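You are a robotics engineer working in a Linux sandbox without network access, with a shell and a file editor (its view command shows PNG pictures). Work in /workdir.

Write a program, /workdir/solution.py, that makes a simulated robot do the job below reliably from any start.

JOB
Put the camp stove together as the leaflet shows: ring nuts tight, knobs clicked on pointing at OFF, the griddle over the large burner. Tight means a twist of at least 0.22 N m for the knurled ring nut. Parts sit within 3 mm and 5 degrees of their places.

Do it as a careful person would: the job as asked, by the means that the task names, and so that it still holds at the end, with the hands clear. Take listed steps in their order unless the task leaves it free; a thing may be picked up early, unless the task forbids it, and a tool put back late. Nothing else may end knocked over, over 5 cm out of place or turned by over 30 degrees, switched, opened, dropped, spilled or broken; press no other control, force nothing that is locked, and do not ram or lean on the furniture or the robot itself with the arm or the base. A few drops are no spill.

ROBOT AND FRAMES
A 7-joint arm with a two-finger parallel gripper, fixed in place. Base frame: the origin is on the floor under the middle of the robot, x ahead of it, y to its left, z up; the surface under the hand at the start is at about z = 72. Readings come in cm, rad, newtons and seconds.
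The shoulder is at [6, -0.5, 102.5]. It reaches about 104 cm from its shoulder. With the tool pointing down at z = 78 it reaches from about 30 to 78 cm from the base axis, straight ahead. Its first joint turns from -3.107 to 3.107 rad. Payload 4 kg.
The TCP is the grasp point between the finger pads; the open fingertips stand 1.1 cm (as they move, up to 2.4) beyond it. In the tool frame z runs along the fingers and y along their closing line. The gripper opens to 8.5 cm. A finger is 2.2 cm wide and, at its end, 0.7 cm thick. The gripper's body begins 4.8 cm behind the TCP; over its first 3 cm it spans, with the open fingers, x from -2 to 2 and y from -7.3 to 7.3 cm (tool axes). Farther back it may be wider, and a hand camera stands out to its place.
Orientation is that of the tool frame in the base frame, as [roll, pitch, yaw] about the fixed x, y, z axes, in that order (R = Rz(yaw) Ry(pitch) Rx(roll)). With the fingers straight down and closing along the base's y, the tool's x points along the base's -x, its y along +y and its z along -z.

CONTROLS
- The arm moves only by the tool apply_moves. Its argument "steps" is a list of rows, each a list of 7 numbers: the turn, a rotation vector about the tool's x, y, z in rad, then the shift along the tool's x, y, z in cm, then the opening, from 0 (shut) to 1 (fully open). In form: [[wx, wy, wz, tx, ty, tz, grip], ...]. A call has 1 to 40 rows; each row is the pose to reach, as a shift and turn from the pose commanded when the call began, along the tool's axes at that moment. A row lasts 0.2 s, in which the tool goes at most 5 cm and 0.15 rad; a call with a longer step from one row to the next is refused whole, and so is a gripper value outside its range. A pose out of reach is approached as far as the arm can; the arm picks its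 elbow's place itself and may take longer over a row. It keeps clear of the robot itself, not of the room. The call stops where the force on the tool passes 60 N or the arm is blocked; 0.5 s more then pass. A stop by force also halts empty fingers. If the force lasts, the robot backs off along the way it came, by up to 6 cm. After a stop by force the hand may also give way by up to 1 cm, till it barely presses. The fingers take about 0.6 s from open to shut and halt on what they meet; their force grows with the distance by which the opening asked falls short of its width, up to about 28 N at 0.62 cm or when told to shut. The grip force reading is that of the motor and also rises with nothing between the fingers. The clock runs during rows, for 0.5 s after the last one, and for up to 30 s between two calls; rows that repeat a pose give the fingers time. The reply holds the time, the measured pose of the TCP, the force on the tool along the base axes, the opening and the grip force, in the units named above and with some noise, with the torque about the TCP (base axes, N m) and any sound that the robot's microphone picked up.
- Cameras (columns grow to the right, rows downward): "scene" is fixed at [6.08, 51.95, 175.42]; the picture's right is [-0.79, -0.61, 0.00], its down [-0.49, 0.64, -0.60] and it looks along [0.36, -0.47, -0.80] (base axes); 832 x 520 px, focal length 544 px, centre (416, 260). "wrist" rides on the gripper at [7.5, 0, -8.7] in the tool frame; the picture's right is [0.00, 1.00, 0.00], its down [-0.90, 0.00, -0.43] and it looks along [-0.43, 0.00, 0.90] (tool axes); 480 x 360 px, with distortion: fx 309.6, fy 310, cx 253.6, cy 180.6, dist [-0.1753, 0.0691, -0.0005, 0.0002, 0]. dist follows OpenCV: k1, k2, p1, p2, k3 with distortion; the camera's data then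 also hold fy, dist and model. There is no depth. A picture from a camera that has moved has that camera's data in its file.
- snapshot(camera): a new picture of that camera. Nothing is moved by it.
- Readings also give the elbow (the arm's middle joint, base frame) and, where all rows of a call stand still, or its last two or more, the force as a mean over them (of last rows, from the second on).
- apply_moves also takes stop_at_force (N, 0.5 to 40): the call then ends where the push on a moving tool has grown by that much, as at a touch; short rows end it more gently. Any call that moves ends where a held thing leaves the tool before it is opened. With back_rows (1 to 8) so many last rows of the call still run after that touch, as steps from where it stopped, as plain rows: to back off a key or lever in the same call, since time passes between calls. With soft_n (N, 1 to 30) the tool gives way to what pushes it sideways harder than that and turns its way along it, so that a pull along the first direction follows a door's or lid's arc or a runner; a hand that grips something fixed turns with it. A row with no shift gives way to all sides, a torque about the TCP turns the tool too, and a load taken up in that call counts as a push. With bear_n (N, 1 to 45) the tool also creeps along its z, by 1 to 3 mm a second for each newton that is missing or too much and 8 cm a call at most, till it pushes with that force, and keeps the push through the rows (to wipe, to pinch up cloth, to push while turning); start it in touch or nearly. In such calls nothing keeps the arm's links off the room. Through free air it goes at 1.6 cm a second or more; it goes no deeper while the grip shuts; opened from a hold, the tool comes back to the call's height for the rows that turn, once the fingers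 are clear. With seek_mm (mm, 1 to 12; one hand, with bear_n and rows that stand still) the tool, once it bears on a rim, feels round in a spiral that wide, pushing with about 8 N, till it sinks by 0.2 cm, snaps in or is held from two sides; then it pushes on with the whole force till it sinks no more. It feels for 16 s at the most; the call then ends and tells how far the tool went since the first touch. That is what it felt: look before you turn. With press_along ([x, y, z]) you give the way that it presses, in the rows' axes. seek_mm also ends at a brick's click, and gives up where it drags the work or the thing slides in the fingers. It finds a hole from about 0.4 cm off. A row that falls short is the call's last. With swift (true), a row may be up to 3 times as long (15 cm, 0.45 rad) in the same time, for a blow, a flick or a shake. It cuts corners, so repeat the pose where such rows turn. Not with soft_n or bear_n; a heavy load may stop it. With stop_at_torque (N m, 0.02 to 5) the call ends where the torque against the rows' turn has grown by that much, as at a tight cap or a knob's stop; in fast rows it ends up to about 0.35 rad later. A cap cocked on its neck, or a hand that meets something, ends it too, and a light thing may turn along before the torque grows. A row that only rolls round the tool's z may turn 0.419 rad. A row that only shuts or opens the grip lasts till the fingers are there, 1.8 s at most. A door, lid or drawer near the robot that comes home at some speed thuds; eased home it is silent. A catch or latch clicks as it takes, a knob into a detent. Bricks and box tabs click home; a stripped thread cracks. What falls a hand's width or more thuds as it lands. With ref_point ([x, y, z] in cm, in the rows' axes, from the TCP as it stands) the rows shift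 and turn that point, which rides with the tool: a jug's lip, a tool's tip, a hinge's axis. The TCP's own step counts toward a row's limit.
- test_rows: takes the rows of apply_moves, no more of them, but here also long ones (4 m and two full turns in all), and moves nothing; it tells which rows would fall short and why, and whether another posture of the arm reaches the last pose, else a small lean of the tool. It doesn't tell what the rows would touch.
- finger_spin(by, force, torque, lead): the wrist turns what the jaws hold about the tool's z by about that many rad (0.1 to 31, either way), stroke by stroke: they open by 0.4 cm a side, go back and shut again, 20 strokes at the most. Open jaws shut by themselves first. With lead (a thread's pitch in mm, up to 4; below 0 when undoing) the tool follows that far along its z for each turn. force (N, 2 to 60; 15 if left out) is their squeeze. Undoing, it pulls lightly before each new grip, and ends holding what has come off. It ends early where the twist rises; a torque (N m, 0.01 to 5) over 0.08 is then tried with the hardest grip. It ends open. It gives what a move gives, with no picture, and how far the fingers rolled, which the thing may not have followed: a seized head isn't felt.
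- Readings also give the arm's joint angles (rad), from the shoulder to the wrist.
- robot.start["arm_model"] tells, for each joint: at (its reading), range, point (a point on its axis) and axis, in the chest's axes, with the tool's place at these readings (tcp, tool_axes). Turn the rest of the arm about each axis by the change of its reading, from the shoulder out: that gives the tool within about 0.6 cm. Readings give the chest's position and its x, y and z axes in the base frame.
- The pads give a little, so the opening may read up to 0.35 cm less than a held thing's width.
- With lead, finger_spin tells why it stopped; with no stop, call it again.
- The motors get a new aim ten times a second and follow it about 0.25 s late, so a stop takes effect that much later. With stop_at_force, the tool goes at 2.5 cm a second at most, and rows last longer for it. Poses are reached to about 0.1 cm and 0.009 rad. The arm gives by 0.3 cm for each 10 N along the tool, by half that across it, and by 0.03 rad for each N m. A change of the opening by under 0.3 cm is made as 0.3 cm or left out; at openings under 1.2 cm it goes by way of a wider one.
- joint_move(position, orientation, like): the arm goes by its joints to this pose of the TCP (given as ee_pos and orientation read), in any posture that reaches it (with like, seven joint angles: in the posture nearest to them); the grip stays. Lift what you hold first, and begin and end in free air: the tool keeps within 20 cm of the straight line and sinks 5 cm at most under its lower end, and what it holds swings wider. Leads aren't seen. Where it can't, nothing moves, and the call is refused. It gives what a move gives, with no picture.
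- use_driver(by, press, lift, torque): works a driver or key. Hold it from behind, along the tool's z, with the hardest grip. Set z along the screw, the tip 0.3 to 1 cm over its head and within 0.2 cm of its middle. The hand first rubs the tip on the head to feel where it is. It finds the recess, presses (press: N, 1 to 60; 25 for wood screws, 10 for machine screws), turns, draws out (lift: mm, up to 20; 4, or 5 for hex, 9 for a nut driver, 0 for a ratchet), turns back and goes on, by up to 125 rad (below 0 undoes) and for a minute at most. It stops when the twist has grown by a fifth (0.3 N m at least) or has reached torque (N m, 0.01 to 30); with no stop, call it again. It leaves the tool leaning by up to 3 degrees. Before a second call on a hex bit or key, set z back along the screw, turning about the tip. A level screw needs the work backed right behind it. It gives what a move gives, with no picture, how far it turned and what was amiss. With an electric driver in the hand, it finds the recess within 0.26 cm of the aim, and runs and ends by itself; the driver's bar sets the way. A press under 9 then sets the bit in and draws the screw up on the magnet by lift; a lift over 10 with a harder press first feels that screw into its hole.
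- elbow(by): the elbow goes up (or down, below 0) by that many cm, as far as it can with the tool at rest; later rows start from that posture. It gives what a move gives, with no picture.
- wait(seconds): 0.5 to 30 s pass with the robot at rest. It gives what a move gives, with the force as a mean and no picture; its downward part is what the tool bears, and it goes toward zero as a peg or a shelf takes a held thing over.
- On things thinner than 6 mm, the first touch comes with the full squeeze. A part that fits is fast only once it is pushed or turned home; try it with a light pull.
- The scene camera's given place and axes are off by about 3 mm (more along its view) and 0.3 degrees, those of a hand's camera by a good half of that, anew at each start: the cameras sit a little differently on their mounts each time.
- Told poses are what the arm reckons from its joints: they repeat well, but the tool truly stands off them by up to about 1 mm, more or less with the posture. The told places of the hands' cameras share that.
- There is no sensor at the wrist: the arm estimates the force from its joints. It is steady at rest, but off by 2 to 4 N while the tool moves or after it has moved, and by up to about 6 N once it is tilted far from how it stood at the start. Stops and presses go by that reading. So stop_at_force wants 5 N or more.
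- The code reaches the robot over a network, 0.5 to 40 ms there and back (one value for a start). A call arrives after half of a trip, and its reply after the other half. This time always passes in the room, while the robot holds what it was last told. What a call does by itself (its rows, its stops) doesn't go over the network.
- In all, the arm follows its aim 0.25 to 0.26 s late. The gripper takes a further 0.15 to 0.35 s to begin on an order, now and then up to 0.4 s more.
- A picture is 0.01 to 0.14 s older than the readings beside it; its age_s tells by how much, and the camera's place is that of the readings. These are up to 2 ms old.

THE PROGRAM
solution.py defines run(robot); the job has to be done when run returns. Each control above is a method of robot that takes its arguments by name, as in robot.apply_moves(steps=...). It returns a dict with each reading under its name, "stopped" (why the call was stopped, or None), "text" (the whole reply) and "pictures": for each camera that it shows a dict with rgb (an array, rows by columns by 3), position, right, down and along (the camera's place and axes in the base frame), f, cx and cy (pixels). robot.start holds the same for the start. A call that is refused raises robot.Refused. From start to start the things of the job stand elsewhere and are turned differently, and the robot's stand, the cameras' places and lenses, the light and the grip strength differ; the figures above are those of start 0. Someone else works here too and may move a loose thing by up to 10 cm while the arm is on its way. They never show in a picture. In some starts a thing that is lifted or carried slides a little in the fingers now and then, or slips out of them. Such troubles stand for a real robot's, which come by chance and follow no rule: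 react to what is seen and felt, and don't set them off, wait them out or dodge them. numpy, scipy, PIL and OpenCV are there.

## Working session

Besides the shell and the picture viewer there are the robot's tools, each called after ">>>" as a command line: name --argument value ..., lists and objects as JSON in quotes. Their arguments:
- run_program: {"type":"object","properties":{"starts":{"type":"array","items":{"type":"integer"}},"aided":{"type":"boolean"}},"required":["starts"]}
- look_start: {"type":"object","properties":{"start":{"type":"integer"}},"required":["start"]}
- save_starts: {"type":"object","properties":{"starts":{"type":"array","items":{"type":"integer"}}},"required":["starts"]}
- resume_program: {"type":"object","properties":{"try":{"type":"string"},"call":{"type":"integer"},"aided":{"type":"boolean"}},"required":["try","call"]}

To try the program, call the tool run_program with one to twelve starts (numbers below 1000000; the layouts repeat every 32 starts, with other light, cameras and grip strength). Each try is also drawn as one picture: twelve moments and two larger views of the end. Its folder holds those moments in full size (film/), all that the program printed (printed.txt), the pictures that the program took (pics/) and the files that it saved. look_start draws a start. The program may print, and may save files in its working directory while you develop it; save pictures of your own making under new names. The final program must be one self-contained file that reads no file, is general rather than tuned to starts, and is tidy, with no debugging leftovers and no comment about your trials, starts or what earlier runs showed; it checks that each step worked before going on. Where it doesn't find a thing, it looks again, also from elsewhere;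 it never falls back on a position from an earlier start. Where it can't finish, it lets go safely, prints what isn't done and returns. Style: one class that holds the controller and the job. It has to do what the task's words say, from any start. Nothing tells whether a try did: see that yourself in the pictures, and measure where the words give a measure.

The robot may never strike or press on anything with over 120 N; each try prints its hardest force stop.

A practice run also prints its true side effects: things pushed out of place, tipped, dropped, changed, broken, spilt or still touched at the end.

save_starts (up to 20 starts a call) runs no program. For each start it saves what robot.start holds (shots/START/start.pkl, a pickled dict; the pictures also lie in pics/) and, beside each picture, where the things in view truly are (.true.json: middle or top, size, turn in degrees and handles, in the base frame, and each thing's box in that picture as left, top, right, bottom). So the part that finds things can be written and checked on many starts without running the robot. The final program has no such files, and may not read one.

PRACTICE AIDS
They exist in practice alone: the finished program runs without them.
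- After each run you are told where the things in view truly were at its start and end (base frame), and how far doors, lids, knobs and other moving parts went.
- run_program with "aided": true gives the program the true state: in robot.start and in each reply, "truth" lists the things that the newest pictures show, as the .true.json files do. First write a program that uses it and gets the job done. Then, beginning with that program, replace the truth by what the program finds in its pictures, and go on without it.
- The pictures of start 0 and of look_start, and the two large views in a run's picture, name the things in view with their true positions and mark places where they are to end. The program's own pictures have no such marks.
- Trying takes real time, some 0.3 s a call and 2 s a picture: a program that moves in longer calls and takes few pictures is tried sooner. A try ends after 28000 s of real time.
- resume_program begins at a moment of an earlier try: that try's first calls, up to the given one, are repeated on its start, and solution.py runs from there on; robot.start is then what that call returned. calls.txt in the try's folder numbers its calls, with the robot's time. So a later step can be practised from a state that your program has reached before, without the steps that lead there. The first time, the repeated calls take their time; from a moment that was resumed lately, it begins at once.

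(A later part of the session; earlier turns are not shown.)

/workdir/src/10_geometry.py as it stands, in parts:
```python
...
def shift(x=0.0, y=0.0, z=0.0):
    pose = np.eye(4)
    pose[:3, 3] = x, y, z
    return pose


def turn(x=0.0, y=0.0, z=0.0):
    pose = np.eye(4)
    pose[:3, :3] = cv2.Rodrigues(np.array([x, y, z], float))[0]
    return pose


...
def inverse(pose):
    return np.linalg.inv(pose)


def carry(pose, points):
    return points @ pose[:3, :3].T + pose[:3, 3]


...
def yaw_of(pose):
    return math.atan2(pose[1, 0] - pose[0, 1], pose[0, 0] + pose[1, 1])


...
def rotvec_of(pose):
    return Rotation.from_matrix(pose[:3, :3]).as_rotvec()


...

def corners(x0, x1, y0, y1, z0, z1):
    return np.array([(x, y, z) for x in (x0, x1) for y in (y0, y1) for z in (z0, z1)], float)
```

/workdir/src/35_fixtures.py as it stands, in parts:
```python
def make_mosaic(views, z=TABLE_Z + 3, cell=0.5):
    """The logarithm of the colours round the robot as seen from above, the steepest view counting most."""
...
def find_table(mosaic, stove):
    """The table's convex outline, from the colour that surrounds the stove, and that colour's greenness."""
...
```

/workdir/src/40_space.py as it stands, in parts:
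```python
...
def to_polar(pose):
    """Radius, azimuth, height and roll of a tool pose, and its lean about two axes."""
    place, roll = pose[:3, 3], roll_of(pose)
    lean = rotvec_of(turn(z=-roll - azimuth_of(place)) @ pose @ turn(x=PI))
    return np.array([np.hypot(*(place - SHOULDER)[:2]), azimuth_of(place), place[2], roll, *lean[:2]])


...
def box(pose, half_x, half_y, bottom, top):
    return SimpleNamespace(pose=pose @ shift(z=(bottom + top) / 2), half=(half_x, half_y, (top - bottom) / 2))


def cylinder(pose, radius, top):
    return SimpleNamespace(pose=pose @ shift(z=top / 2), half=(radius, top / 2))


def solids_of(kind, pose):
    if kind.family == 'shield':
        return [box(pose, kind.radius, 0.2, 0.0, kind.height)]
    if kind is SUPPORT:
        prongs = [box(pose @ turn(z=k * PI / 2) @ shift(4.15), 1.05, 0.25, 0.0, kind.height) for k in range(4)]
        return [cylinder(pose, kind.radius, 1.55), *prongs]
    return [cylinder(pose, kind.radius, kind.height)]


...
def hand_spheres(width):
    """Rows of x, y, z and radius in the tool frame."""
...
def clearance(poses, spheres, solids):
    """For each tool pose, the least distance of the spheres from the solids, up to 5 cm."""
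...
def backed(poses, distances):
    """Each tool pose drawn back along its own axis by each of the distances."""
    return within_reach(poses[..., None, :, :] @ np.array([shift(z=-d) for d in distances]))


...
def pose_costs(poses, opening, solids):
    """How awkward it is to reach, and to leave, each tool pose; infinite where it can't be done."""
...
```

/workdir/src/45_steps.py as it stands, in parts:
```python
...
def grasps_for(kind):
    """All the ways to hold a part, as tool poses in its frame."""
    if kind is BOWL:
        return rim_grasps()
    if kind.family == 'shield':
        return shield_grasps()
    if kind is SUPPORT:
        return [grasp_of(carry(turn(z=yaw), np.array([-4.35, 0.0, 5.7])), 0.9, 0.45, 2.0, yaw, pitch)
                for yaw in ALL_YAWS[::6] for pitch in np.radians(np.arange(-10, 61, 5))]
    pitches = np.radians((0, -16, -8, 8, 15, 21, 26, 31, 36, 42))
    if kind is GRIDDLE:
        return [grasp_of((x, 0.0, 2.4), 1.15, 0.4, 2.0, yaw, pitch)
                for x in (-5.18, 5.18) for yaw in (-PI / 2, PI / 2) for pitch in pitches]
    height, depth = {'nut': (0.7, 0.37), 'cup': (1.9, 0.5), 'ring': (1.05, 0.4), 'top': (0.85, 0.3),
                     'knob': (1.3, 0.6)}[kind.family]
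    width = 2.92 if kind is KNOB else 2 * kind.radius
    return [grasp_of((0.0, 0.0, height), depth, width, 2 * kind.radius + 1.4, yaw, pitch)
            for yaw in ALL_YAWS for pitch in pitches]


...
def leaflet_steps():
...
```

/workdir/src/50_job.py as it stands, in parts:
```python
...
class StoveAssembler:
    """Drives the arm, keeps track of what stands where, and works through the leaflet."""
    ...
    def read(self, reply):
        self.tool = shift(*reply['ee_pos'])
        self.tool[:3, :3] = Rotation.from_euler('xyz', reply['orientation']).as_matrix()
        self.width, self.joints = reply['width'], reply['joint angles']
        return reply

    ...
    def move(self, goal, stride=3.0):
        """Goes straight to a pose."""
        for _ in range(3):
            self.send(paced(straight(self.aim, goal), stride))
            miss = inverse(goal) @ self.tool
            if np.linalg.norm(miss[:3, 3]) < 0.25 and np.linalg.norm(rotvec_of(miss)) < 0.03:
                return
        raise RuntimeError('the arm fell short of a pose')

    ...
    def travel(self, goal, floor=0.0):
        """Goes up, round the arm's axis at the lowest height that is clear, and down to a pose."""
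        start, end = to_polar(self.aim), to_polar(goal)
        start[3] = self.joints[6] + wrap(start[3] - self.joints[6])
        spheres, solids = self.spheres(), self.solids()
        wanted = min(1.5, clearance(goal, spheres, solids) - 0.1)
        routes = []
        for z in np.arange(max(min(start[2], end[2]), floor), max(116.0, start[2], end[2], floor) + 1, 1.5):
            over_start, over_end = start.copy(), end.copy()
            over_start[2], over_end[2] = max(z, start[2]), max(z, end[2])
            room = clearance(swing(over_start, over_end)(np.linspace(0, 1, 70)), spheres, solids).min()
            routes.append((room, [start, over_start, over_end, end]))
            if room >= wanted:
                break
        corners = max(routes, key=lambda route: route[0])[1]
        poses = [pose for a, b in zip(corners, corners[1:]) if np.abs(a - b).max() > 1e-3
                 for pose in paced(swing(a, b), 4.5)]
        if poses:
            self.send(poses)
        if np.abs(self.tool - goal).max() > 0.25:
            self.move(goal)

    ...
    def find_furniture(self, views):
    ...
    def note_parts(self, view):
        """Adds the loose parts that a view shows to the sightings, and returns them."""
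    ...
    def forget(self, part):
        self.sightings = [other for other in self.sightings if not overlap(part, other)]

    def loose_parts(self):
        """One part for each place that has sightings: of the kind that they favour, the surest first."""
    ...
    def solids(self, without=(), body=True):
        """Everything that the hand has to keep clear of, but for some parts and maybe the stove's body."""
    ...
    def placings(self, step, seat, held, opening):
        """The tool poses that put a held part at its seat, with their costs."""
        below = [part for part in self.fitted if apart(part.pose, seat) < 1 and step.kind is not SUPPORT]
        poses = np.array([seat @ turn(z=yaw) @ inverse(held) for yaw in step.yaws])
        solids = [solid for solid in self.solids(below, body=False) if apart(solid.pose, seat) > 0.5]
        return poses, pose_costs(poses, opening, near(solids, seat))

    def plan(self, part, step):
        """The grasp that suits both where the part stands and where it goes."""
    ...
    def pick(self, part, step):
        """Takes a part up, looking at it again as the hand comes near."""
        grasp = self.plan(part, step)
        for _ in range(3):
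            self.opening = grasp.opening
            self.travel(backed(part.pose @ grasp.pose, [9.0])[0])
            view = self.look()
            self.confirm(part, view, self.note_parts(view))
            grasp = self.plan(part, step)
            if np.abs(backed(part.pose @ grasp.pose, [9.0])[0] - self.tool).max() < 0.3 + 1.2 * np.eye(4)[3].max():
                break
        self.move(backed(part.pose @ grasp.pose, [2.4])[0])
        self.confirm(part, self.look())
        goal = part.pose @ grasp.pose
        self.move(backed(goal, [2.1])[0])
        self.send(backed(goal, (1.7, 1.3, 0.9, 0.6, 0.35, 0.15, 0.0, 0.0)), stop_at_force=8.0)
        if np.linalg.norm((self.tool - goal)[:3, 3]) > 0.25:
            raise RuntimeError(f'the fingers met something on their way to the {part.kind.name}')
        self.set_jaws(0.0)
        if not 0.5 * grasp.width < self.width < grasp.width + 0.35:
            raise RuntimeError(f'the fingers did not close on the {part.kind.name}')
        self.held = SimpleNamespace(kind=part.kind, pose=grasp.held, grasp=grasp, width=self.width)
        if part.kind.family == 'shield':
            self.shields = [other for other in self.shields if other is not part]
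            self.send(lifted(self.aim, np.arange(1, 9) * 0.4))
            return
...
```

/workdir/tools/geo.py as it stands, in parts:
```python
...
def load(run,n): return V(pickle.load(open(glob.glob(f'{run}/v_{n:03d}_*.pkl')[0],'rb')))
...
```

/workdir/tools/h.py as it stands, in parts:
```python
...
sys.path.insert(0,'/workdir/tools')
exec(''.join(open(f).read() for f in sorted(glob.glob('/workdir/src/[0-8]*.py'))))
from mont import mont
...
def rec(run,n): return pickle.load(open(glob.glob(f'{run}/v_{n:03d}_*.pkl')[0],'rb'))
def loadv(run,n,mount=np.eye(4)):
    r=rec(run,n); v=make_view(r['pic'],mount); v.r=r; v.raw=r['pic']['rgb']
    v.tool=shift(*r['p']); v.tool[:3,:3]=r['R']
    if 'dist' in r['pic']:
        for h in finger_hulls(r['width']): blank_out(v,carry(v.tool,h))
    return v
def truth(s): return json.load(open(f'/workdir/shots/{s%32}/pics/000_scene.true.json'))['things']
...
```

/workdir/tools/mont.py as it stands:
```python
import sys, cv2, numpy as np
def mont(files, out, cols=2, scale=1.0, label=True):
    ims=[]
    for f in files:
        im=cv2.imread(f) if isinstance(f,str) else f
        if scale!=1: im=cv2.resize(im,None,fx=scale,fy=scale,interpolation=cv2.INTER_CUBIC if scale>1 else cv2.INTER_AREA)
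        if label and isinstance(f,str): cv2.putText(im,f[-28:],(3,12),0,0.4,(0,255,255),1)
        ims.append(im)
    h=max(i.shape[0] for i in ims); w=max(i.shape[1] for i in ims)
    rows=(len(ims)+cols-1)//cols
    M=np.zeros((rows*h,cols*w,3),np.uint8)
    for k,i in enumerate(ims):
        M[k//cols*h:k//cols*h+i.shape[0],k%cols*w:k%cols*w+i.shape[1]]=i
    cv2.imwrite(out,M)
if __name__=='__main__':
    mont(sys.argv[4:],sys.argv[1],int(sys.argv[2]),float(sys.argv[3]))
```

```bash
cd /workdir && cat > tools/dbg.py <<'EOF'


# ================================================================== PRACTICE WRAPPER (not in the final file)
import pickle as _pk, time as _tm, io as _io, sys as _sys, base64 as _b64, traceback as _tb
np.set_printoptions(precision=2, suppress=True, linewidth=200)
_KINDS = {k.name: k for k in ROUND_KINDS + [SHORT_SHIELD, LONG_SHIELD]}
_G = SimpleNamespace(n=0, t=0.0, meta={}, job=None, truth=[], stack=[], fits=[])
_RESUME = None
class _P(_pk.Pickler):
    def persistent_id(self, o):
        return o.name if isinstance(o, SimpleNamespace) and any(o is k for k in _KINDS.values()) else None
class _U(_pk.Unpickler):
    def persistent_load(self, n): return _KINDS[n]
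def _strip(p): return SimpleNamespace(**{k: v for k, v in vars(p).items() if k != 'views'})
def _state(j):
    d = {k: v for k, v in vars(j).items() if k not in ('robot', 'steps')}
    d['shields'] = [_strip(p) for p in d['shields']]
    b = _io.BytesIO(); _P(b).dump(d); return b.getvalue()
def _log(*a): print(f'[{_G.n:4d} {_G.t:6.1f}]', *a)
def _d(a, b):
    m = inverse(a) @ b
    return f'{m[:3,3]} {np.degrees(rotvec_of(m)).round(1)}'
class _Robot:
    def __init__(s, r): s.r = r; s.start = r.start; s.Refused = r.Refused
    def __getattr__(s, name):
        f = getattr(s.r, name)
        def call(**kw):
            try: r = f(**kw)
            except s.r.Refused as e:
                _log('REFUSED', name, str(e)[:200]); raise
            _G.n += 1; _G.t = r.get('time', _G.t)
            if name == 'snapshot':
                j = _G.job; _G.truth = r.get('truth') or []
                _G.meta[_G.n] = dict(tool=j.tool, width=j.width, mount=j.mount, where='/'.join(_G.stack), truth=_G.truth, state=_state(j) if j.leaflet is not None else None)
            else:
                st = r.get('stopped')
                if st and 'as much as was asked' not in st: _log('STOP', name, st[:260], 'w', r.get('width'), 'F', r.get('ft_force'))
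                if r.get('heard'): _log('HEARD', r['heard'], '/'.join(_G.stack))
                if any('out of reach' in k for k in r): _log('OUT OF REACH', '/'.join(_G.stack), r['ee_pos'], r['joint angles'])
                if name == 'finger_spin': _log('spin', r.get('fingers rolled'), r['ee_pos'], r['torque'])
            return r
        return call
def _true(kind, pose):
    key = {'ring nut': 'nut', 'griddle': 'griddle'}.get(kind.name, kind.name)
    c = [t for t in _G.truth if key in t['name']]
    if not c: return ''
    t = min(c, key=lambda t: np.hypot(*(np.array(t['centre'][:2]) - pose[:2, 3])))
    return f"TRUE d{np.array(t['centre'])-carry(pose, UP*kind.height/2)} tilt {t['tilt']} yaw {t['yaw']}/{math.degrees(yaw_of(pose)):.0f}"
_fit = fit
def fit(views, outline, pose, *a, **k):
    f = _fit(views, outline, pose, *a, **k); f.start = pose; _G.fits.append(f); return f
def _fs(f): return f'm{f.match:.2f} s{f.seen:.2f} {_d(f.start, f.pose)}'
def _wrap(name, after=None):
    f = getattr(StoveAssembler, name, None)
    if f is None: return
    def g(self, *a, **k):
        _G.stack.append(name); n0 = len(_G.fits); t0 = _tm.process_time()
        before = SimpleNamespace(held=None if self.held is None else self.held.pose, arg=getattr(a[0], 'pose', None) if a else None)
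        try: r = f(self, *a, **k)
        except RuntimeError as e:
            if not getattr(e, 'told', 0): _log('MISHAP in', '/'.join(_G.stack), ':', e, '|', [_fs(x) for x in _G.fits[n0:][-2:]]); e.told = 1
            raise
        finally: _G.stack.pop()
        if after: after(self, a, r, _G.fits[n0:], before, _tm.process_time() - t0)
        return r
    setattr(StoveAssembler, name, g)
def _pol(p): v = to_polar(p); return f'r{v[0]:.0f} az{math.degrees(v[1]):.0f} roll{v[3]:.2f} lean{np.degrees(v[4:]).round()}'
def _survey(j, a, r, F, b, dt):
    _log('survey cpu %.0f' % dt, 'stove', j.stove[:3, 3], round(math.degrees(yaw_of(j.stove)), 1), 'mount', _d(np.eye(4), j.mount), 'rack', j.rack[:2, 3], round(math.degrees(yaw_of(j.rack))), 'leaflet', j.leaflet[:2, 3], round(math.degrees(yaw_of(j.leaflet))))
    L = j.loose_parts(); print('   ', len(L), [(p.kind.name, *p.pose[:2, 3].round(1).tolist()) for p in L])
exec(open('/dev/null').read())
_wrap('survey', _survey)
_wrap('find_furniture', lambda j, a, r, F, b, dt: _log('furniture', round(max(f.match for f in F[:8]), 2), round(max(f.match for f in F[8:]), 2)))
_wrap('calibrate', lambda j, a, r, F, b, dt: _log('calibrate', [round(f.match, 2) for f in F[-3:]]))
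_wrap('plan', lambda j, a, r, F, b, dt: _log('  plan', _pol(a[0].pose @ r.pose), 'room %.2f' % clearance(a[0].pose @ r.pose, hand_spheres(r.opening), j.solids([a[0]])), 'cpu %.1f' % dt))
_wrap('confirm', lambda j, a, r, F, b, dt: _log('  confirm', f'm{F[0].match:.2f} s{F[0].seen:.2f}', _d(b.arg, a[0].pose), _true(a[0].kind, a[0].pose)))
_wrap('measure_shield', lambda j, a, r, F, b, dt: _log('  shield', _fs(F[-1]), _d(b.arg, r.pose), _true(r.kind, r.pose)))
_wrap('pick', lambda j, a, r, F, b, dt: _log('  picked w', j.width, _fs(F[-1]), 'vs plan', _d(j.held.grasp.held, j.held.pose)))
_wrap('check_hold', lambda j, a, r, F, b, dt: _log('  hold', 'SLID' if j.held.pose is not b.held else '', ' | '.join(_fs(f) for f in F), _true(j.held.kind, j.tool @ j.held.pose)))
_wrap('follow_stove', lambda j, a, r, F, b, dt: _log('  follow', _pol(j.tool), ' | '.join(_fs(f) for f in F[-2:])))
_wrap('press_down', lambda j, a, r, F, b, dt: _log('  press', a[1], 'gap %.2f' % r[0], 'xy', (j.tool - a[0])[:2, 3], 'stopped' if r[1]['stopped'] else 'no stop', r[1]['ft_force']))
_wrap('check_seat', lambda j, a, r, F, b, dt: _log('  seat', ' | '.join(_fs(f) for f in F[-3:]), _true(a[0].kind, a[1])))
for _n in ('put_on', 'tighten', 'recover', 'find', 'look_at', 'sweep', 'set_down', 'find_stray', 'refind_stove', 'unwind'): _wrap(_n)
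_fit_part = StoveAssembler.fit_part
def _fp(self, step):
    _log('STEP', len(self.fitted), step.kind.name)
    _G.meta[f'step{len(self.fitted)}'] = (_G.n, _state(self)); _pk.dump(_G.meta, open('meta.pkl', 'wb'))
    return _fit_part(self, step)
StoveAssembler.fit_part = _fp
def run(robot):
    j = _G.job = StoveAssembler(_Robot(robot))
    if _RESUME:
        _G.n = _RESUME[0]; vars(j).update(_U(_io.BytesIO(_b64.b64decode(_RESUME[1]))).load())
        j.survey = lambda: None
        global leaflet_steps
        rest = leaflet_steps()[len(j.fitted):]; leaflet_steps = lambda: rest
    try: j.run()
    except Exception: _log('CRASH'); _tb.print_exc(file=_sys.stdout)
    _log('END fitted', len(j.fitted), 'cpu %.0f' % _tm.process_time())
    _pk.dump(_G.meta, open('meta.pkl', 'wb'))
EOF
sed -i '/^exec(open(.\/dev\/null.).read())$/d' tools/dbg.py
cat > tools/build.py <<'EOF'
"""build.py [final | dbg | resume RUN STEP]"""
import sys, glob, pickle, base64
src=''.join(open(f).read() for f in sorted(glob.glob('/workdir/src/[0-8]*.py')))
mode=sys.argv[1] if len(sys.argv)>1 else 'dbg'
if mode!='final':
    dbg=open('/workdir/tools/dbg.py').read()
    if mode=='resume':
        n,state=pickle.load(open(f'/workdir/runs/{sys.argv[2]}/meta.pkl','rb'))['step'+sys.argv[3]]
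        dbg=dbg.replace('_RESUME = None',f'_RESUME = ({n}, {base64.b64encode(state)!r})'); print('resume at call',n)
    src+=dbg
compile(src,'solution.py','exec')
open('/workdir/solution.py','w').write(src)
EOF
python3 tools/build.py dbg && cat > tools/t9.py <<'EOF'
# offline: survey data of run 009 -> sightings and plans for all steps
exec(open('tools/h.py').read())
cal=pickle.load(open('tmp/cal.pkl','rb'))
class Fake:
    start=dict(ee_pos=[43,0,110],orientation=[PI,0,0],width=8.5,**{'joint angles':[0]*7})
for s in map(int,sys.argv[1:]):
    run=f'runs/009_start{s}'; t0=time.time()
    M,stove=cal[s]
    vs=[loadv(run,n,M) for n in range(1,8)]
    j=StoveAssembler(Fake()); j.stove=stove; j.table,_=find_table(make_mosaic(vs),stove)
    Fake.snapshot=lambda self,camera: {'pictures':{'scene':rec(run,8)['pic']}}
    j.find_furniture(vs)
    for v in vs: j.note_parts(v)
    L=j.loose_parts(); T=truth(s)
    out=[]
    for p in L:
        t=min(T,key=lambda t:np.hypot(*(t['centre'][:2]-p.pose[:2,3])))
        d=np.hypot(*(t['centre'][:2]-p.pose[:2,3]))
        if d>.6 or p.kind.name not in t['name']: out.append((p.kind.name,p.pose[:2,3],round(p.weight,2),t['name'],round(d,1)))
    print(s,len(L),'odd',out,'t',round(time.time()-t0))
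    for st in leaflet_steps():
        c=[p for p in j.loose_parts()+j.shields if p.kind is st.kind]
        if not c: print('   missing',st.kind.name); continue
        p=c[0]; t0=time.time()
        try:
            g=j.plan(p,st); P=p.pose@g.pose; v=to_polar(P)
            poses,costs=j.placings(st,j.stove@st.seat,g.held,g.opening)
            c0=pose_costs(P[None],g.opening,j.solids([p]))[0]
            if c0>1 or costs.min()>1 or g.cost>.8 or time.time()-t0>1.5: print('  ',st.kind.name,'r%.0f roll %.1f'%(v[0],v[3]),np.degrees(v[4:]).round(),'cost %.1f %.1f'%(c0,costs.min()),'t %.1f'%(time.time()-t0))
        except RuntimeError as e: print('   FAIL',e,p.pose[:2,3])
        j.forget(p); j.shields=[q for q in j.shields if q is not p]
        j.fitted.append(SimpleNamespace(kind=st.kind,pose=j.stove@st.seat@turn(z=st.yaws[0])))
EOF
python3 tools/t9.py 0 1 4 5 9 19
```

```text
0 15 odd [('knob', array([ 42.97, -46.56]), np.float64(0.61), 'large burner cup', np.float64(8.3)), ('ring nut', array([ 55.59, -24.05]), np.float64(0.57), 'large flame ring', np.float64(7.4)), ('knob', array([36.63, 35.44]), np.float64(0.67), 'pitta griddle', np.float64(17.5))] t 15
   FAIL there is no way to take the short wind shield [66.01  2.06]
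1 15 odd [('knob', array([68.07,  0.91]), np.float64(0.54), 'small flame ring', np.float64(8.1)), ('ring nut', array([47.51, 13.27]), np.float64(0.64), 'knurled ring nut', np.float64(8.3)), ('knob', array([ 1.95, 48.46]), np.float64(0.74), 'pitta griddle', np.float64(14.3))] t 12
   FAIL there is no way to take the short wind shield [44.3 44.9]
4 14 odd [('knob', array([63.97,  7.05]), np.float64(0.61), 'large flame ring', np.float64(8.8)), ('ring nut', array([59.61, 28.93]), np.float64(0.52), 'small flame ring', np.float64(8.5)), ('knob', array([12.58, 53.4 ]), np.float64(0.62), 'large burner top', np.float64(18.5))] t 13
   pan support r87 roll 0.4 [ -0. -35.] cost 0.8 0.0 t 0.0
   missing pan support
   FAIL there is no way to take the short wind shield [46.27 59.17]
   long wind shield r75 roll 1.5 [-7. -0.] cost 0.4 0.1 t 0.0
5 15 odd [('knob', array([60.76, 18.06]), np.float64(0.67), 'drip bowl', np.float64(9.9)), ('ring nut', array([49.07, 35.76]), np.float64(0.64), 'small flame ring', np.float64(7.5)), ('knob', array([ 0.83, 56.33]), np.float64(0.62), 'large burner top', np.float64(8.9))] t 11
   pan support r82 roll -0.1 [ -0. -20.] cost 0.2 0.0 t 0.0
   FAIL there is no way to take the short wind shield [42.84 55.24]
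9 15 odd [('ring nut', array([53.33, 32.73]), np.float64(0.63), 'large burner cup', np.float64(10.6)), ('knob', array([69.64, 16.  ]), np.float64(0.56), 'drip bowl', np.float64(11.9)), ('knob', array([-0.76, 58.01]), np.float64(0.65), 'pitta griddle', np.float64(15.9))] t 12
   pan support r79 roll 0.6 [ -0. -20.] cost 0.2 0.0 t 0.1
   FAIL there is no way to take the short wind shield [42.82 56.61]
19 14 odd [('knob', array([45.04, 36.17]), np.float64(0.67), 'pitta griddle', np.float64(12.9)), ('ring nut', array([66.59, -9.2 ]), np.float64(0.64), 'short wind shield', np.float64(9.0)), ('knob', array([ 61.96, -35.07]), np.float64(0.61), 'small flame ring', np.float64(11.8))] t 11
   missing drip bowl
   pan support r81 roll 0.3 [ -0. -25.] cost 0.0 0.0 t 0.0
   pan support r81 roll 0.2 [ -0. -20.] cost 0.1 0.0 t 0.0
   FAIL there is no way to take the short wind shield [74.28 10.34]
```

```bash
cd /workdir && python3 - <<'EOF'
p='/workdir/src/40_space.py'; s=open(p).read()
s=s.replace('''    return [cylinder(pose, kind.radius, kind.height)]
''','''    if kind is GRIDDLE:
        ears = [box(pose @ shift(x), 0.3, 1.6, 0.0, kind.height) for x in (-5.2, 5.2)]
        return [cylinder(pose, kind.radius, 1.1), *ears]
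    return [cylinder(pose, kind.radius, kind.height)]
''')
open(p,'w').write(s)
p='/workdir/src/50_job.py'; s=open(p).read()
s=s.replace('''            if np.abs(backed(part.pose @ grasp.pose, [9.0])[0] - self.tool).max() < 0.3 + 1.2 * np.eye(4)[3].max():
''','''            if alike(backed(part.pose @ grasp.pose, [9.0])[0], self.tool, 2.0, 0.3):
''')
s=s.replace('''            miss = inverse(goal) @ self.tool
            if np.linalg.norm(miss[:3, 3]) < 0.25 and np.linalg.norm(rotvec_of(miss)) < 0.03:
                return
''','''            if alike(self.tool, goal, 0.25, 0.03):
                return
''')
s=s.replace('''        if np.abs(self.tool - goal).max() > 0.25:
''','''        if not alike(self.tool, goal, 0.25, 0.03):
''')
s=s.replace('''        if np.linalg.norm((self.tool - goal)[:3, 3]) > 0.25:
''','''        if not alike(self.tool, goal, 0.25, 0.04):
''')
open(p,'w').write(s)
p='/workdir/src/10_geometry.py'; s=open(p).read()
s=s.replace('''def corners(x0''','''def alike(a, b, distance, angle):
    change = inverse(a) @ b
    return np.linalg.norm(change[:3, 3]) < distance and np.linalg.norm(rotvec_of(change)) < angle


def corners(x0''')
open(p,'w').write(s)
EOF
sed -i "s/if d>.6 or p.kind.name not in t\['name'\]:/if p.kind not in (KNOB,NUT) and (d>.6 or p.kind.name not in t['name']):/" tools/t9.py; python3 tools/t9.py 10 13 16 20 28 30 0 && python3 tools/build.py dbg
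```

```text
10 15 odd [] t 11
13 15 odd [] t 12
16 15 odd [] t 12
20 15 odd [] t 13
28 15 odd [] t 12
30 15 odd [] t 12
   small burner top r80 roll -0.1 [ -0. -21.] cost 0.0 0.0 t 0.1
0 15 odd [] t 14
```

>>> run_program --starts '[0,4,12,19,25]' --aided true

```text
start 0: the program ran to its end; ended at 25 s after 17 calls; force stops 0; side effects: none; picture: runs/010_start0/film.png
truly, at the start (base frame, cm): camp stove body middle [50.0, -1.2, 75.9], turned -90.0 degrees; drip bowl middle [66.2, -27.7, 72.7], turned 151.0 degrees; large burner cup middle [45.0, -54.6, 73.2], turned -125.0 degrees; large flame ring middle [48.4, -25.7, 72.7], turned -71.0 degrees; large burner top middle [31.0, 14.3, 72.6], turned 157.0 degrees; pan support middle [68.7, 29.5, 75.3], turned -106.0 degrees; drip bowl middle [66.5, -41.9, 72.7], turned 92.0 degrees; small burner cup middle [35.1, -14.6, 73.2], turned 138.0 degrees; small flame ring middle [51.5, -34.4, 72.7], turned 13.0 degrees; small burner top middle [43.6, -34.5, 72.6], turned -7.0 degrees; pan support middle [53.7, 42.8, 75.3], turned 164.0 degrees; short wind shield middle [65.9, 2.1, 78.0], turned -91.0 degrees; short wind shield middle [65.7, -12.7, 78.0], turned -91.0 degrees; long wind shield middle [70.0, -5.4, 78.0], turned -91.0 degrees; pitta griddle middle [49.4, 23.4, 73.8], turned -130.0 degrees; knurled ring nut middle [37.5, -23.1, 72.5], turned -63.0 degrees
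truly, at the end (base frame, cm): camp stove body middle [50.0, -1.2, 75.9], turned -90.0 degrees; drip bowl middle [66.2, -27.7, 72.7], turned 151.0 degrees; large burner top middle [31.0, 14.3, 72.6], turned 157.0 degrees; pan support middle [68.7, 29.5, 75.3], turned -106.0 degrees; drip bowl middle [66.5, -41.9, 72.7], turned 92.0 degrees; small burner cup middle [35.1, -14.6, 73.2], turned 138.0 degrees; pan support middle [53.7, 42.8, 75.3], turned 164.0 degrees; short wind shield middle [65.9, 2.1, 78.0], turned -91.0 degrees; short wind shield middle [65.7, -12.7, 78.0], turned -91.0 degrees; long wind shield middle [70.0, -5.4, 78.0], turned -91.0 degrees; pitta griddle middle [49.4, 23.4, 73.8], turned -130.0 degrees; control knob middle [36.6, 35.2, 73.1], turned -91.0 degrees
[  13   22.4] OUT OF REACH survey/sweep [31.04, 26.71, 117.91] [-1.419, -0.96, -0.436, 1.97, -1.246, 2.053, 1.37]
[  14   23.1] OUT OF REACH survey/sweep [30.96, 26.8, 117.9] [-1.417, -0.96, -0.436, 1.972, -1.246, 2.053, 1.368]
[  15   23.8] OUT OF REACH survey/sweep [30.97, 26.79, 117.9] [-1.417, -0.96, -0.438, 1.972, -1.246, 2.053, 1.37]
[  16   24.5] OUT OF REACH survey/sweep [30.97, 26.79, 117.9] [-1.417, -0.96, -0.438, 1.972, -1.246, 2.053, 1.37]
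[  16   24.5] MISHAP in survey/sweep : the arm fell short of a pose | []
Stopped, because the arm fell short of a pose. Not fitted: drip bowl, drip bowl, ring nut, ring nut, large burner cup, small burner cup, large flame ring, small flame ring, large burner top, small burner top, pan support, pan support, knob, knob, griddle, short wind shield, short wind shield, long wind shield
[  17   25.2] END fitted 0 cpu 1

start 4: the program ran to its end; ended at 724 s after 248 calls; force stops 0; side effects: none; picture: runs/010_start4/film.png
truly, at the start (base frame, cm): camp stove body middle [42.1, 42.1, 75.9], turned -45.0 degrees; drip bowl middle [75.9, 1.3, 72.7], turned 97.0 degrees; large burner cup middle [36.3, 27.4, 73.2], turned 140.0 degrees; large flame ring middle [55.6, 9.7, 72.7], turned -115.0 degrees; large burner top middle [12.2, 71.9, 72.6], turned 90.0 degrees; pan support middle [56.9, 67.3, 75.3], turned -128.0 degrees; drip bowl middle [81.8, 20.8, 72.7], turned 5.0 degrees; small burner cup middle [67.7, 43.0, 73.2], turned -79.0 degrees; small flame ring middle [57.6, 20.7, 72.7], turned -70.0 degrees; small burner top middle [66.7, 34.6, 72.6], turned 146.0 degrees; pan support middle [48.3, 81.1, 75.3], turned 85.0 degrees; short wind shield middle [46.1, 59.1, 78.0], turned -45.0 degrees; short wind shield middle [56.6, 48.7, 78.0], turned -45.0 degrees; long wind shield middle [54.3, 56.9, 78.0], turned -45.0 degrees; pitta griddle middle [26.7, 65.9, 73.8], turned 62.0 degrees; knurled ring nut middle [49.5, 19.6, 72.5], turned 78.0 degrees
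truly, at the end (base frame, cm): camp stove body middle [42.1, 42.2, 75.9], turned -45.0 degrees; drip bowl middle [37.8, 48.0, 77.7], turned 157.0 degrees; large burner cup middle [37.8, 47.9, 79.8], turned 155.0 degrees; large flame ring middle [37.9, 48.0, 81.2], turned -71.0 degrees; large burner top middle [37.9, 48.0, 82.0], turned 60.0 degrees; pan support middle [56.9, 67.3, 75.3], turned -128.0 degrees; drip bowl middle [47.9, 37.8, 77.7], turned -9.0 degrees; small burner cup middle [48.0, 37.8, 79.8], turned -93.0 degrees; small flame ring middle [48.0, 37.9, 81.2], turned -56.0 degrees; small burner top middle [48.0, 38.0, 82.0], turned 161.0 degrees; pan support middle [48.3, 81.1, 75.3], turned 85.0 degrees; short wind shield middle [46.1, 59.1, 78.0], turned -45.0 degrees; short wind shield middle [56.6, 48.7, 78.0], turned -45.0 degrees; long wind shield middle [54.3, 56.9, 78.0], turned -45.0 degrees; pitta griddle middle [26.7, 65.9, 73.8], turned 62.0 degrees; knurled ring nut middle [37.7, 48.0, 77.8], turned 79.0 degrees
 0.08 -0.02] tilt 1 yaw 60.0/-30
[ 216  682.4]   press 6.0 gap -0.06 xy [-0.02 -0.03] stopped [1.1, -1.0, 1.5]
[ 219  685.2]   seat m0.76 s1.00 [ 0.03  0.03 -0.1 ] [ 0.4  0.2 -0. ] TRUE d[ 0.03 -0.05 -0.13] tilt 1 yaw 60.0/-30
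[ 219  685.2] STEP 9 small burner top
[ 219  685.2]   plan r70 az30 roll0.27 lean[-0.  0.] room 2.65 cpu 0.1
[ 221  687.9]   confirm m0.64 s1.00 [ 0.03 -0.05  0.  ] [0. 0. 0.] TRUE d[-0.01 -0.03 -0.05] tilt 0 yaw 146.0/0
[ 221  687.9]   plan r70 az30 roll0.27 lean[-0.  0.] room 2.68 cpu 0.1
[ 223  690.0]   confirm m0.61 s1.00 [-0.04 -0.01  0.  ] [0. 0. 0.] TRUE d[ 0.03 -0.01 -0.05] tilt 0 yaw 146.0/0
[ 228  696.3]   picked w 3.92 m0.53 s0.72 [ 0.   -0.01 -0.  ] [ 0.  -0.1 -0. ] vs plan [-0.   -0.   -0.01] [-0.  -0.2  0.1]
[ 230  699.1]   hold SLID m0.69 s0.67 [-0.01  0.   -0.  ] [-0.1  0.  -0. ] | m0.90 s0.72 [ 0.02  0.   -0.08] [-0.1  1.8 -0. ] TRUE d[0.11 0.1  0.22] tilt 1 yaw 161.0/15
[ 230  699.1]   follow r55 az42 roll0.32 lean[0. 0.] m0.61 s0.53 [0.02 0.02 0.  ] [ 0.   0.  -0.5] | m0.88 s1.00 [-0.07  0.14  0.  ] [0. 0. 0.]
[ 232  700.7]   hold  m0.54 s0.72 [-0.  0.  0.] [-0.  0. -0.] | m0.65 s0.72 [ 0.03  0.   -0.02] [-0.   0.3 -0. ] TRUE d[0.03 0.05 0.23] tilt 1 yaw 161.0/15
[ 233  703.7]   press 6.0 gap -0.25 xy [-0.11 -0.13] stopped [0.8, -1.6, 0.9]
[ 236  706.6]   seat m0.67 s1.00 [ 0.01  0.05 -0.04] [-0.   0.1  0. ] TRUE d[-0.06  0.   -0.13] tilt 1 yaw 161.0/15
[ 236  706.6] STEP 10 pan support
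[ 236  706.6]   plan r87 az64 roll-0.41 lean[ -0. -35.] room 4.27 cpu 0.0
[ 239  710.1]   confirm m0.55 s1.00 [-0.04 -0.16  0.  ] [ 0.   0.  -0.1] TRUE d[-0.06 -0.14  0.  ] tilt 0 yaw 85.0/40
[ 239  710.1]   plan r87 az64 roll-0.41 lean[ -0. -35.] room 4.13 cpu 0.0
[ 241  712.2] MISHAP in pick/confirm : the pan support is not where it was | ['m0.44 s0.86 [0.03 0.03 0.  ] [0.  0.  0.1]', 'm0.54 s0.92 [0.   0.04 0.  ] [0.  0.  0.1]']
[ 242  713.9] MISHAP in pick/plan : there is no way to take the pan support | []
[ 243  715.8] MISHAP in pick/plan : there is no way to take the pan support | []
[ 244  717.6] MISHAP in pick/plan : there is no way to take the pan support | []
[ 245  719.3] MISHAP in pick/plan : there is no way to take the pan support | []
[ 246  721.0] MISHAP in pick/plan : there is no way to take the pan support | []
Stopped, because there is no way to take the pan support. Not fitted: pan support, pan support, knob, knob, griddle, short wind shield, short wind shield, long wind shield
[ 248  723.5] END fitted 10 cpu 38

start 12: the program ran to its end; ended at 94 s after 54 calls; force stops 0; side effects: none; picture: runs/010_start12/film.png
truly, at the start (base frame, cm): camp stove body middle [48.3, 15.9, 75.9], turned -90.0 degrees; drip bowl middle [69.0, -6.0, 72.7], turned -62.0 degrees; large burner cup middle [34.1, -27.4, 73.2], turned -14.0 degrees; large flame ring middle [44.2, -18.9, 72.7], turned 64.0 degrees; large burner top middle [42.7, 62.4, 72.6], turned 100.0 degrees; pan support middle [61.4, 39.9, 75.3], turned -72.0 degrees; drip bowl middle [60.5, -28.5, 72.7], turned -152.0 degrees; small burner cup middle [32.8, -2.5, 73.2], turned -116.0 degrees; small flame ring middle [57.9, -15.2, 72.7], turned -5.0 degrees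; small burner top middle [46.5, -5.9, 72.6], turned 92.0 degrees; pan support middle [65.7, 57.5, 75.3], turned 117.0 degrees; short wind shield middle [66.7, 25.0, 78.0], turned -101.0 degrees; short wind shield middle [64.0, 10.5, 78.0], turned -101.0 degrees; long wind shield middle [69.5, 17.0, 78.0], turned -101.0 degrees; pitta griddle middle [39.3, 41.2, 73.8], turned 172.0 degrees; knurled ring nut middle [37.0, -10.6, 72.5], turned -32.0 degrees
truly, at the end (base frame, cm): camp stove body middle [48.3, 15.9, 75.9], turned -90.0 degrees; drip bowl middle [69.0, -6.0, 72.7], turned -62.0 degrees; large burner cup middle [34.1, -27.4, 73.2], turned -14.0 degrees; large flame ring middle [44.2, -18.9, 72.7], turned 64.0 degrees; large burner top middle [42.7, 62.4, 72.6], turned 100.0 degrees; pan support middle [61.4, 39.9, 75.3], turned -72.0 degrees; drip bowl middle [60.8, -28.5, 72.7], turned -151.0 degrees; small burner cup middle [32.8, -2.5, 73.2], turned -116.0 degrees; small flame ring middle [57.9, -15.2, 72.7], turned -5.0 degrees; small burner top middle [46.5, -5.9, 72.6], turned 92.0 degrees; pan support middle [65.7, 57.5, 75.3], turned 117.0 degrees; short wind shield middle [66.7, 25.0, 78.0], turned -101.0 degrees; short wind shield middle [64.0, 10.5, 78.0], turned -101.0 degrees; long wind shield middle [69.5, 17.0, 78.0], turned -101.0 degrees; pitta griddle middle [39.3, 41.2, 73.8], turned 172.0 degrees; knurled ring nut middle [37.0, -10.6, 72.5], turned -32.0 degrees
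g', 44.2, -18.7), ('small burner cup', 32.8, -2.3), ('large burner cup', 34.1, -27.2), ('small burner top', 46.5, -5.9)]
[  42   66.4] STEP 0 drip bowl
[  42   66.4]   plan r57 az-25 roll0.96 lean[-23.   0.] room 4.01 cpu 0.1
[  44   83.1]   confirm m0.77 s0.97 [ 0.   -0.18  0.  ] [0. 0. 0.] TRUE d[-0.06  0.06  0.  ] tilt 0 yaw -152.0/0
[  44   83.1]   plan r58 az-24 roll0.68 lean[-23.  -0.] room 3.60 cpu 0.1
[  46   85.0]   confirm m0.74 s0.95 [-0.06  0.02  0.  ] [0. 0. 0.] TRUE d[0.   0.03 0.  ] tilt 0 yaw -152.0/0
[  46   85.0]   plan r58 az-24 roll0.68 lean[-23.   0.] room 3.57 cpu 0.1
[  48   87.0]   confirm m0.65 s0.85 [-0.    0.02  0.  ] [0. 0. 0.] TRUE d[0.01 0.01 0.  ] tilt 0 yaw -152.0/0
[  53   92.6]   picked w 0.19 m0.73 s0.65 [ 0.03 -0.06  0.01] [-0.8  0.3 -0. ] vs plan [ 0.03 -0.05  0.  ] [-0.9  0.5  0.4]
[  54   94.2] STOP apply_moves stopped in row 4: the held thing left the tool; the commanded pose is now the measured one w 0.0 F [-0.3, 0.4, 0.2]
[  54   94.2] MISHAP in put_on : a move was stopped: stopped in row 4: the held thing left the tool; the commanded pose is now the measured one | []
[  54   94.2] CRASH
Traceback (most recent call last):
  File "solution.py", line 1258, in fit_part
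    self.put_on(step)
    ~~~~~~~~~~~^^^^^^
  File "solution.py", line 1337, in g
    try: r = f(self, *a, **k)
             ~^^^^^^^^^^^^^^^
  File "solution.py", line 1198, in put_on
    self.travel(lifted(shift(*aside) @ goal, [8.0])[0])
    ~~~~~~~~~~~^^^^^^^^^^^^^^^^^^^^^^^^^^^^^^^^^^^^^^^^
  File "solution.py", line 904, in travel
    self.send(poses)
    ~~~~~~~~~^^^^^^^
  File "solution.py", line 865, in send
    raise RuntimeError(f"a move was stopped: {reply['stopped']}")
RuntimeError: a move was stopped: stopped in row 4: the held thing left the tool; the commanded pose is now the measured one

During handling of the above exception, another exception occurred:

Traceback (most recent call last):
  File "solution.py", line 1374, in run
    try: j.run()
         ~~~~~^^
  File "solution.py", line 1270, in run
    self.fit_part(steps[0])
    ~~~~~~~~~~~~~^^^^^^^^^^
  File "solution.py", line 1365, in _fp
    return _fit_part(self, step)
  File "solution.py", line 1261, in fit_part
    self.recover()
    ~~~~~~~~~~~~^^
  File "solution.py", line 1337, in g
    try: r = f(self, *a, **k)
             ~^^^^^^^^^^^^^^^
  File "solution.py", line 1249, in recover
    raise SystemError('holding')
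SystemError: holding
[  54   94.2] END fitted 0 cpu 20

start 19: the program ran to its end; ended at 109 s after 63 calls; force stops 0; side effects: none; picture: runs/010_start19/film.png
truly, at the start (base frame, cm): camp stove body middle [59.6, 10.0, 75.9], turned -89.0 degrees; drip bowl middle [88.0, 13.7, 72.7], turned -69.0 degrees; large burner cup middle [43.5, 11.8, 73.2], turned -37.0 degrees; large flame ring middle [48.1, -17.5, 72.7], turned 23.0 degrees; large burner top middle [50.1, 58.2, 72.6], turned -154.0 degrees; pan support middle [84.7, 33.7, 75.3], turned -101.0 degrees; drip bowl middle [75.4, -24.5, 72.7], turned -15.0 degrees; small burner cup middle [60.2, -18.0, 73.2], turned -75.0 degrees; small flame ring middle [65.9, -24.0, 72.7], turned -91.0 degrees; small burner top middle [49.7, -26.0, 72.6], turned -165.0 degrees; pan support middle [73.4, 53.6, 75.3], turned 101.0 degrees; short wind shield middle [74.2, 10.5, 78.0], turned -90.0 degrees; short wind shield middle [74.1, -4.3, 78.0], turned -90.0 degrees; long wind shield middle [78.4, 3.1, 78.0], turned -90.0 degrees; pitta griddle middle [57.9, 34.7, 73.8], turned 15.0 degrees; knurled ring nut middle [45.0, -4.2, 72.5], turned -107.0 degrees
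truly, at the end (base frame, cm): camp stove body middle [59.6, 10.0, 75.9], turned -89.0 degrees; drip bowl middle [88.0, 13.7, 72.7], turned -69.0 degrees; large burner cup middle [43.5, 11.8, 73.2], turned -37.0 degrees; large flame ring middle [48.1, -17.5, 72.7], turned 23.0 degrees; large burner top middle [50.1, 58.2, 72.6], turned -154.0 degrees; pan support middle [84.7, 33.7, 75.3], turned -101.0 degrees; drip bowl middle [60.4, 17.2, 77.7], turned -15.0 degrees; small burner cup middle [60.2, -18.0, 73.2], turned -75.0 degrees; small flame ring middle [65.9, -24.0, 72.7], turned -91.0 degrees; small burner top middle [49.7, -26.0, 72.6], turned -165.0 degrees; pan support middle [73.4, 53.6, 75.3], turned 101.0 degrees; short wind shield middle [74.2, 10.5, 78.0], turned -90.0 degrees; short wind shield middle [74.1, -4.3, 78.0], turned -90.0 degrees; long wind shield middle [78.4, 3.1, 78.0], turned -90.0 degrees; pitta griddle middle [57.9, 34.7, 73.8], turned 15.0 degrees; knurled ring nut middle [45.0, -4.2, 72.5], turned -107.0 degrees
12] -92
    15 [('knob', 44.9, 36.1), ('large burner top', 50.1, 58.1), ('knob', 62.1, -35.1), ('drip bowl', 75.3, -24.7), ('ring nut', 66.5, -9.2), ('large flame ring', 48.1, -17.7), ('small flame ring', 65.8, -24.1), ('griddle', 57.8, 34.5), ('pan support', 73.5, 53.5), ('small burner top', 49.7, -26.1), ('pan support', 84.7, 33.6), ('small burner cup', 60.0, -18.1), ('drip bowl', 88.0, 13.6), ('ring nut', 45.0, -4.3), ('large burner cup', 43.5, 11.8)]
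[  39   61.2] STEP 0 drip bowl
[  39   61.2]   plan r69 az-19 roll1.38 lean[-23.  -0.] room 1.47 cpu 0.1
[  41   76.5]   confirm m0.70 s0.97 [ 0.08 -0.01  0.  ] [0. 0. 0.] TRUE d[0.03 0.18 0.  ] tilt 0 yaw -15.0/0
[  41   76.5]   plan r69 az-19 roll1.38 lean[-23.   0.] room 1.44 cpu 0.1
[  43   78.5]   confirm m0.49 s0.84 [0.05 0.05 0.  ] [0. 0. 0.] TRUE d[-0.02  0.13  0.  ] tilt 0 yaw -15.0/0
[  48   84.1]   picked w 0.2 m0.67 s0.65 [-0.01 -0.08  0.01] [-0.7 -0.2  0. ] vs plan [-0.01 -0.11  0.02] [-0.8 -0.1 -0. ]
[  50   88.4]   hold SLID m0.32 s0.66 [ 0.03 -0.    0.01] [ 0.5  0.  -0.3] | m0.55 s0.66 [ 0.03  0.   -0.19] [ 1.   0.5 -0. ] TRUE d[-0.13  0.3   0.31] tilt 4 yaw -15.0/1
[  50   88.4]   follow r51 az18 roll0.73 lean[-22.  -1.] m0.77 s0.48 [-0.05  0.04 -0.  ] [0. 0. 0.] | m0.96 s1.00 [-0.07  0.03  0.  ] [0. 0. 0.]
[  52   89.9]   hold  m0.51 s0.66 [-0.    0.   -0.01] [0.1 0.  0. ] | m0.65 s0.66 [ 0.04  0.01 -0.23] [ 1.   0.2 -0. ] TRUE d[-0.16  0.27  0.26] tilt 3 yaw -15.0/1
[  53   94.2]   press 6.0 gap -0.45 xy [ 0.08 -0.13] no stop [2.6, -2.3, 1.8]
[  56   97.3]   seat m0.78 s0.89 [-0.05  0.06  0.  ] [-0.3 -0.2  0. ] TRUE d[-0.03 -0.   -0.1 ] tilt 0 yaw -15.0/1
[  56   97.3] STEP 1 drip bowl
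[  56   97.3] MISHAP in pick/plan : there is no way to take the drip bowl | []
[  57   99.1] MISHAP in pick/plan : there is no way to take the drip bowl | []
[  58  100.9] MISHAP in pick/plan : there is no way to take the drip bowl | []
[  59  102.7] MISHAP in pick/plan : there is no way to take the drip bowl | []
[  60  104.5] MISHAP in pick/plan : there is no way to take the drip bowl | []
[  61  106.3] MISHAP in pick/plan : there is no way to take the drip bowl | []
Stopped, because there is no way to take the drip bowl. Not fitted: drip bowl, ring nut, ring nut, large burner cup, small burner cup, large flame ring, small flame ring, large burner top, small burner top, pan support, pan support, knob, knob, griddle, short wind shield, short wind shield, long wind shield
[  63  108.8] END fitted 1 cpu 20

start 25: the program ran to its end; ended at 585 s after 147 calls; force stops 0; side effects: none; picture: runs/010_start25/film.png
truly, at the start (base frame, cm): camp stove body middle [34.5, 42.5, 75.9], turned -42.0 degrees; drip bowl middle [62.0, 40.9, 72.7], turned -49.0 degrees; large burner cup middle [59.2, 26.3, 73.2], turned -87.0 degrees; large flame ring middle [50.6, 19.0, 72.7], turned -9.0 degrees; large burner top middle [2.2, 51.0, 72.6], turned -48.0 degrees; pan support middle [33.1, 76.4, 75.3], turned -7.0 degrees; drip bowl middle [71.7, 31.4, 72.7], turned 47.0 degrees; small burner cup middle [48.4, 9.2, 73.2], turned -59.0 degrees; small flame ring middle [64.3, 20.7, 72.7], turned -39.0 degrees; small burner top middle [74.0, 18.6, 72.6], turned 19.0 degrees; pan support middle [16.6, 81.8, 75.3], turned -129.0 degrees; short wind shield middle [41.5, 59.9, 78.0], turned -29.0 degrees; short wind shield middle [54.4, 52.7, 78.0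], turned -29.0 degrees; long wind shield middle [50.0, 60.0, 78.0], turned -29.0 degrees; pitta griddle middle [17.5, 60.6, 73.8], turned -35.0 degrees; knurled ring nut middle [41.7, 14.8, 72.5], turned 40.0 degrees
truly, at the end (base frame, cm): camp stove body middle [34.5, 42.5, 75.9], turned -42.0 degrees; drip bowl middle [40.5, 38.3, 77.7], turned -87.0 degrees; large burner cup middle [29.7, 48.1, 79.8], turned -39.0 degrees; large flame ring middle [50.6, 19.0, 72.7], turned -9.0 degrees; large burner top middle [2.2, 51.0, 72.6], turned -48.0 degrees; drip bowl middle [29.7, 48.0, 77.7], turned 79.0 degrees; small burner cup middle [46.3, 17.4, 73.9], turned -17.0 degrees; small flame ring middle [64.3, 20.7, 72.7], turned -39.0 degrees; small burner top middle [74.0, 18.6, 72.6], turned 19.0 degrees; pan support middle [16.6, 81.8, 75.3], turned -129.0 degrees; short wind shield middle [41.5, 59.9, 78.0], turned -29.0 degrees; short wind shield middle [54.4, 52.7, 78.0], turned -29.0 degrees; long wind shield middle [50.0, 60.0, 78.0], turned -29.0 degrees; pitta griddle middle [17.5, 60.6, 73.8], turned -35.0 degrees; knurled ring nut middle [40.5, 38.4, 77.8], turned 77.0 degrees; control knob middle [67.3, 12.5, 73.1], turned -29.0 degrees
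 [0.7 0.  0. ] | m0.53 s0.85 [ 0.03  0.02 -0.07] [ 0.1  0.9 -0. ] TRUE d[ 0.04  0.19 -0.07] tilt 1 yaw -39.0/48
[ 134  569.1]   press 6.0 gap -0.03 xy [-0.01 -0.07] stopped [1.4, -0.6, 0.4]
[ 137  571.9]   seat m0.80 s1.00 [-0.01  0.04  0.01] [-0.5 -0.2  0. ] TRUE d[-0.05  0.17 -0.1 ] tilt 1 yaw -39.0/48
[ 137  571.9] STEP 5 small burner cup
[ 137  571.9]   plan r43 az12 roll-0.48 lean[-0. -0.] room 3.90 cpu 0.1
[ 139  575.1]   confirm m0.87 s1.00 [-0.15 -0.07  0.  ] [0. 0. 0.] TRUE d[ 0.1   0.05 -0.05] tilt 0 yaw -59.0/0
[ 139  575.1]   plan r43 az12 roll-0.47 lean[-0.  0.] room 4.01 cpu 0.1
[ 141  577.3]   confirm m0.82 s1.00 [-0.04 -0.    0.  ] [0. 0. 0.] TRUE d[ 0.14  0.05 -0.05] tilt 0 yaw -59.0/0
[ 146  583.6]   picked w 3.8 m0.81 s0.79 [-0.04 -0.03  0.01] [0.2 0.5 0. ] vs plan [-0.08 -0.06 -0.04] [0.3 0.4 0.1]
[ 147  585.1] STOP apply_moves stopped in row 5: the held thing left the tool; the commanded pose is now the measured one w 0.92 F [1.9, -0.7, -0.1]
[ 147  585.1] MISHAP in put_on : a move was stopped: stopped in row 5: the held thing left the tool; the commanded pose is now the measured one | []
[ 147  585.1] CRASH
Traceback (most recent call last):
  File "solution.py", line 1258, in fit_part
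    self.put_on(step)
    ~~~~~~~~~~~^^^^^^
  File "solution.py", line 1337, in g
    try: r = f(self, *a, **k)
             ~^^^^^^^^^^^^^^^
  File "solution.py", line 1198, in put_on
    self.travel(lifted(shift(*aside) @ goal, [8.0])[0])
    ~~~~~~~~~~~^^^^^^^^^^^^^^^^^^^^^^^^^^^^^^^^^^^^^^^^
  File "solution.py", line 904, in travel
    self.send(poses)
    ~~~~~~~~~^^^^^^^
  File "solution.py", line 865, in send
    raise RuntimeError(f"a move was stopped: {reply['stopped']}")
RuntimeError: a move was stopped: stopped in row 5: the held thing left the tool; the commanded pose is now the measured one

During handling of the above exception, another exception occurred:

Traceback (most recent call last):
  File "solution.py", line 1374, in run
    try: j.run()
         ~~~~~^^
  File "solution.py", line 1270, in run
    self.fit_part(steps[0])
    ~~~~~~~~~~~~~^^^^^^^^^^
  File "solution.py", line 1365, in _fp
    return _fit_part(self, step)
  File "solution.py", line 1261, in fit_part
    self.recover()
    ~~~~~~~~~~~~^^
  File "solution.py", line 1337, in g
    try: r = f(self, *a, **k)
             ~^^^^^^^^^^^^^^^
  File "solution.py", line 1249, in recover
    raise SystemError('holding')
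SystemError: holding
[ 147  585.1] END fitted 5 cpu 27
```

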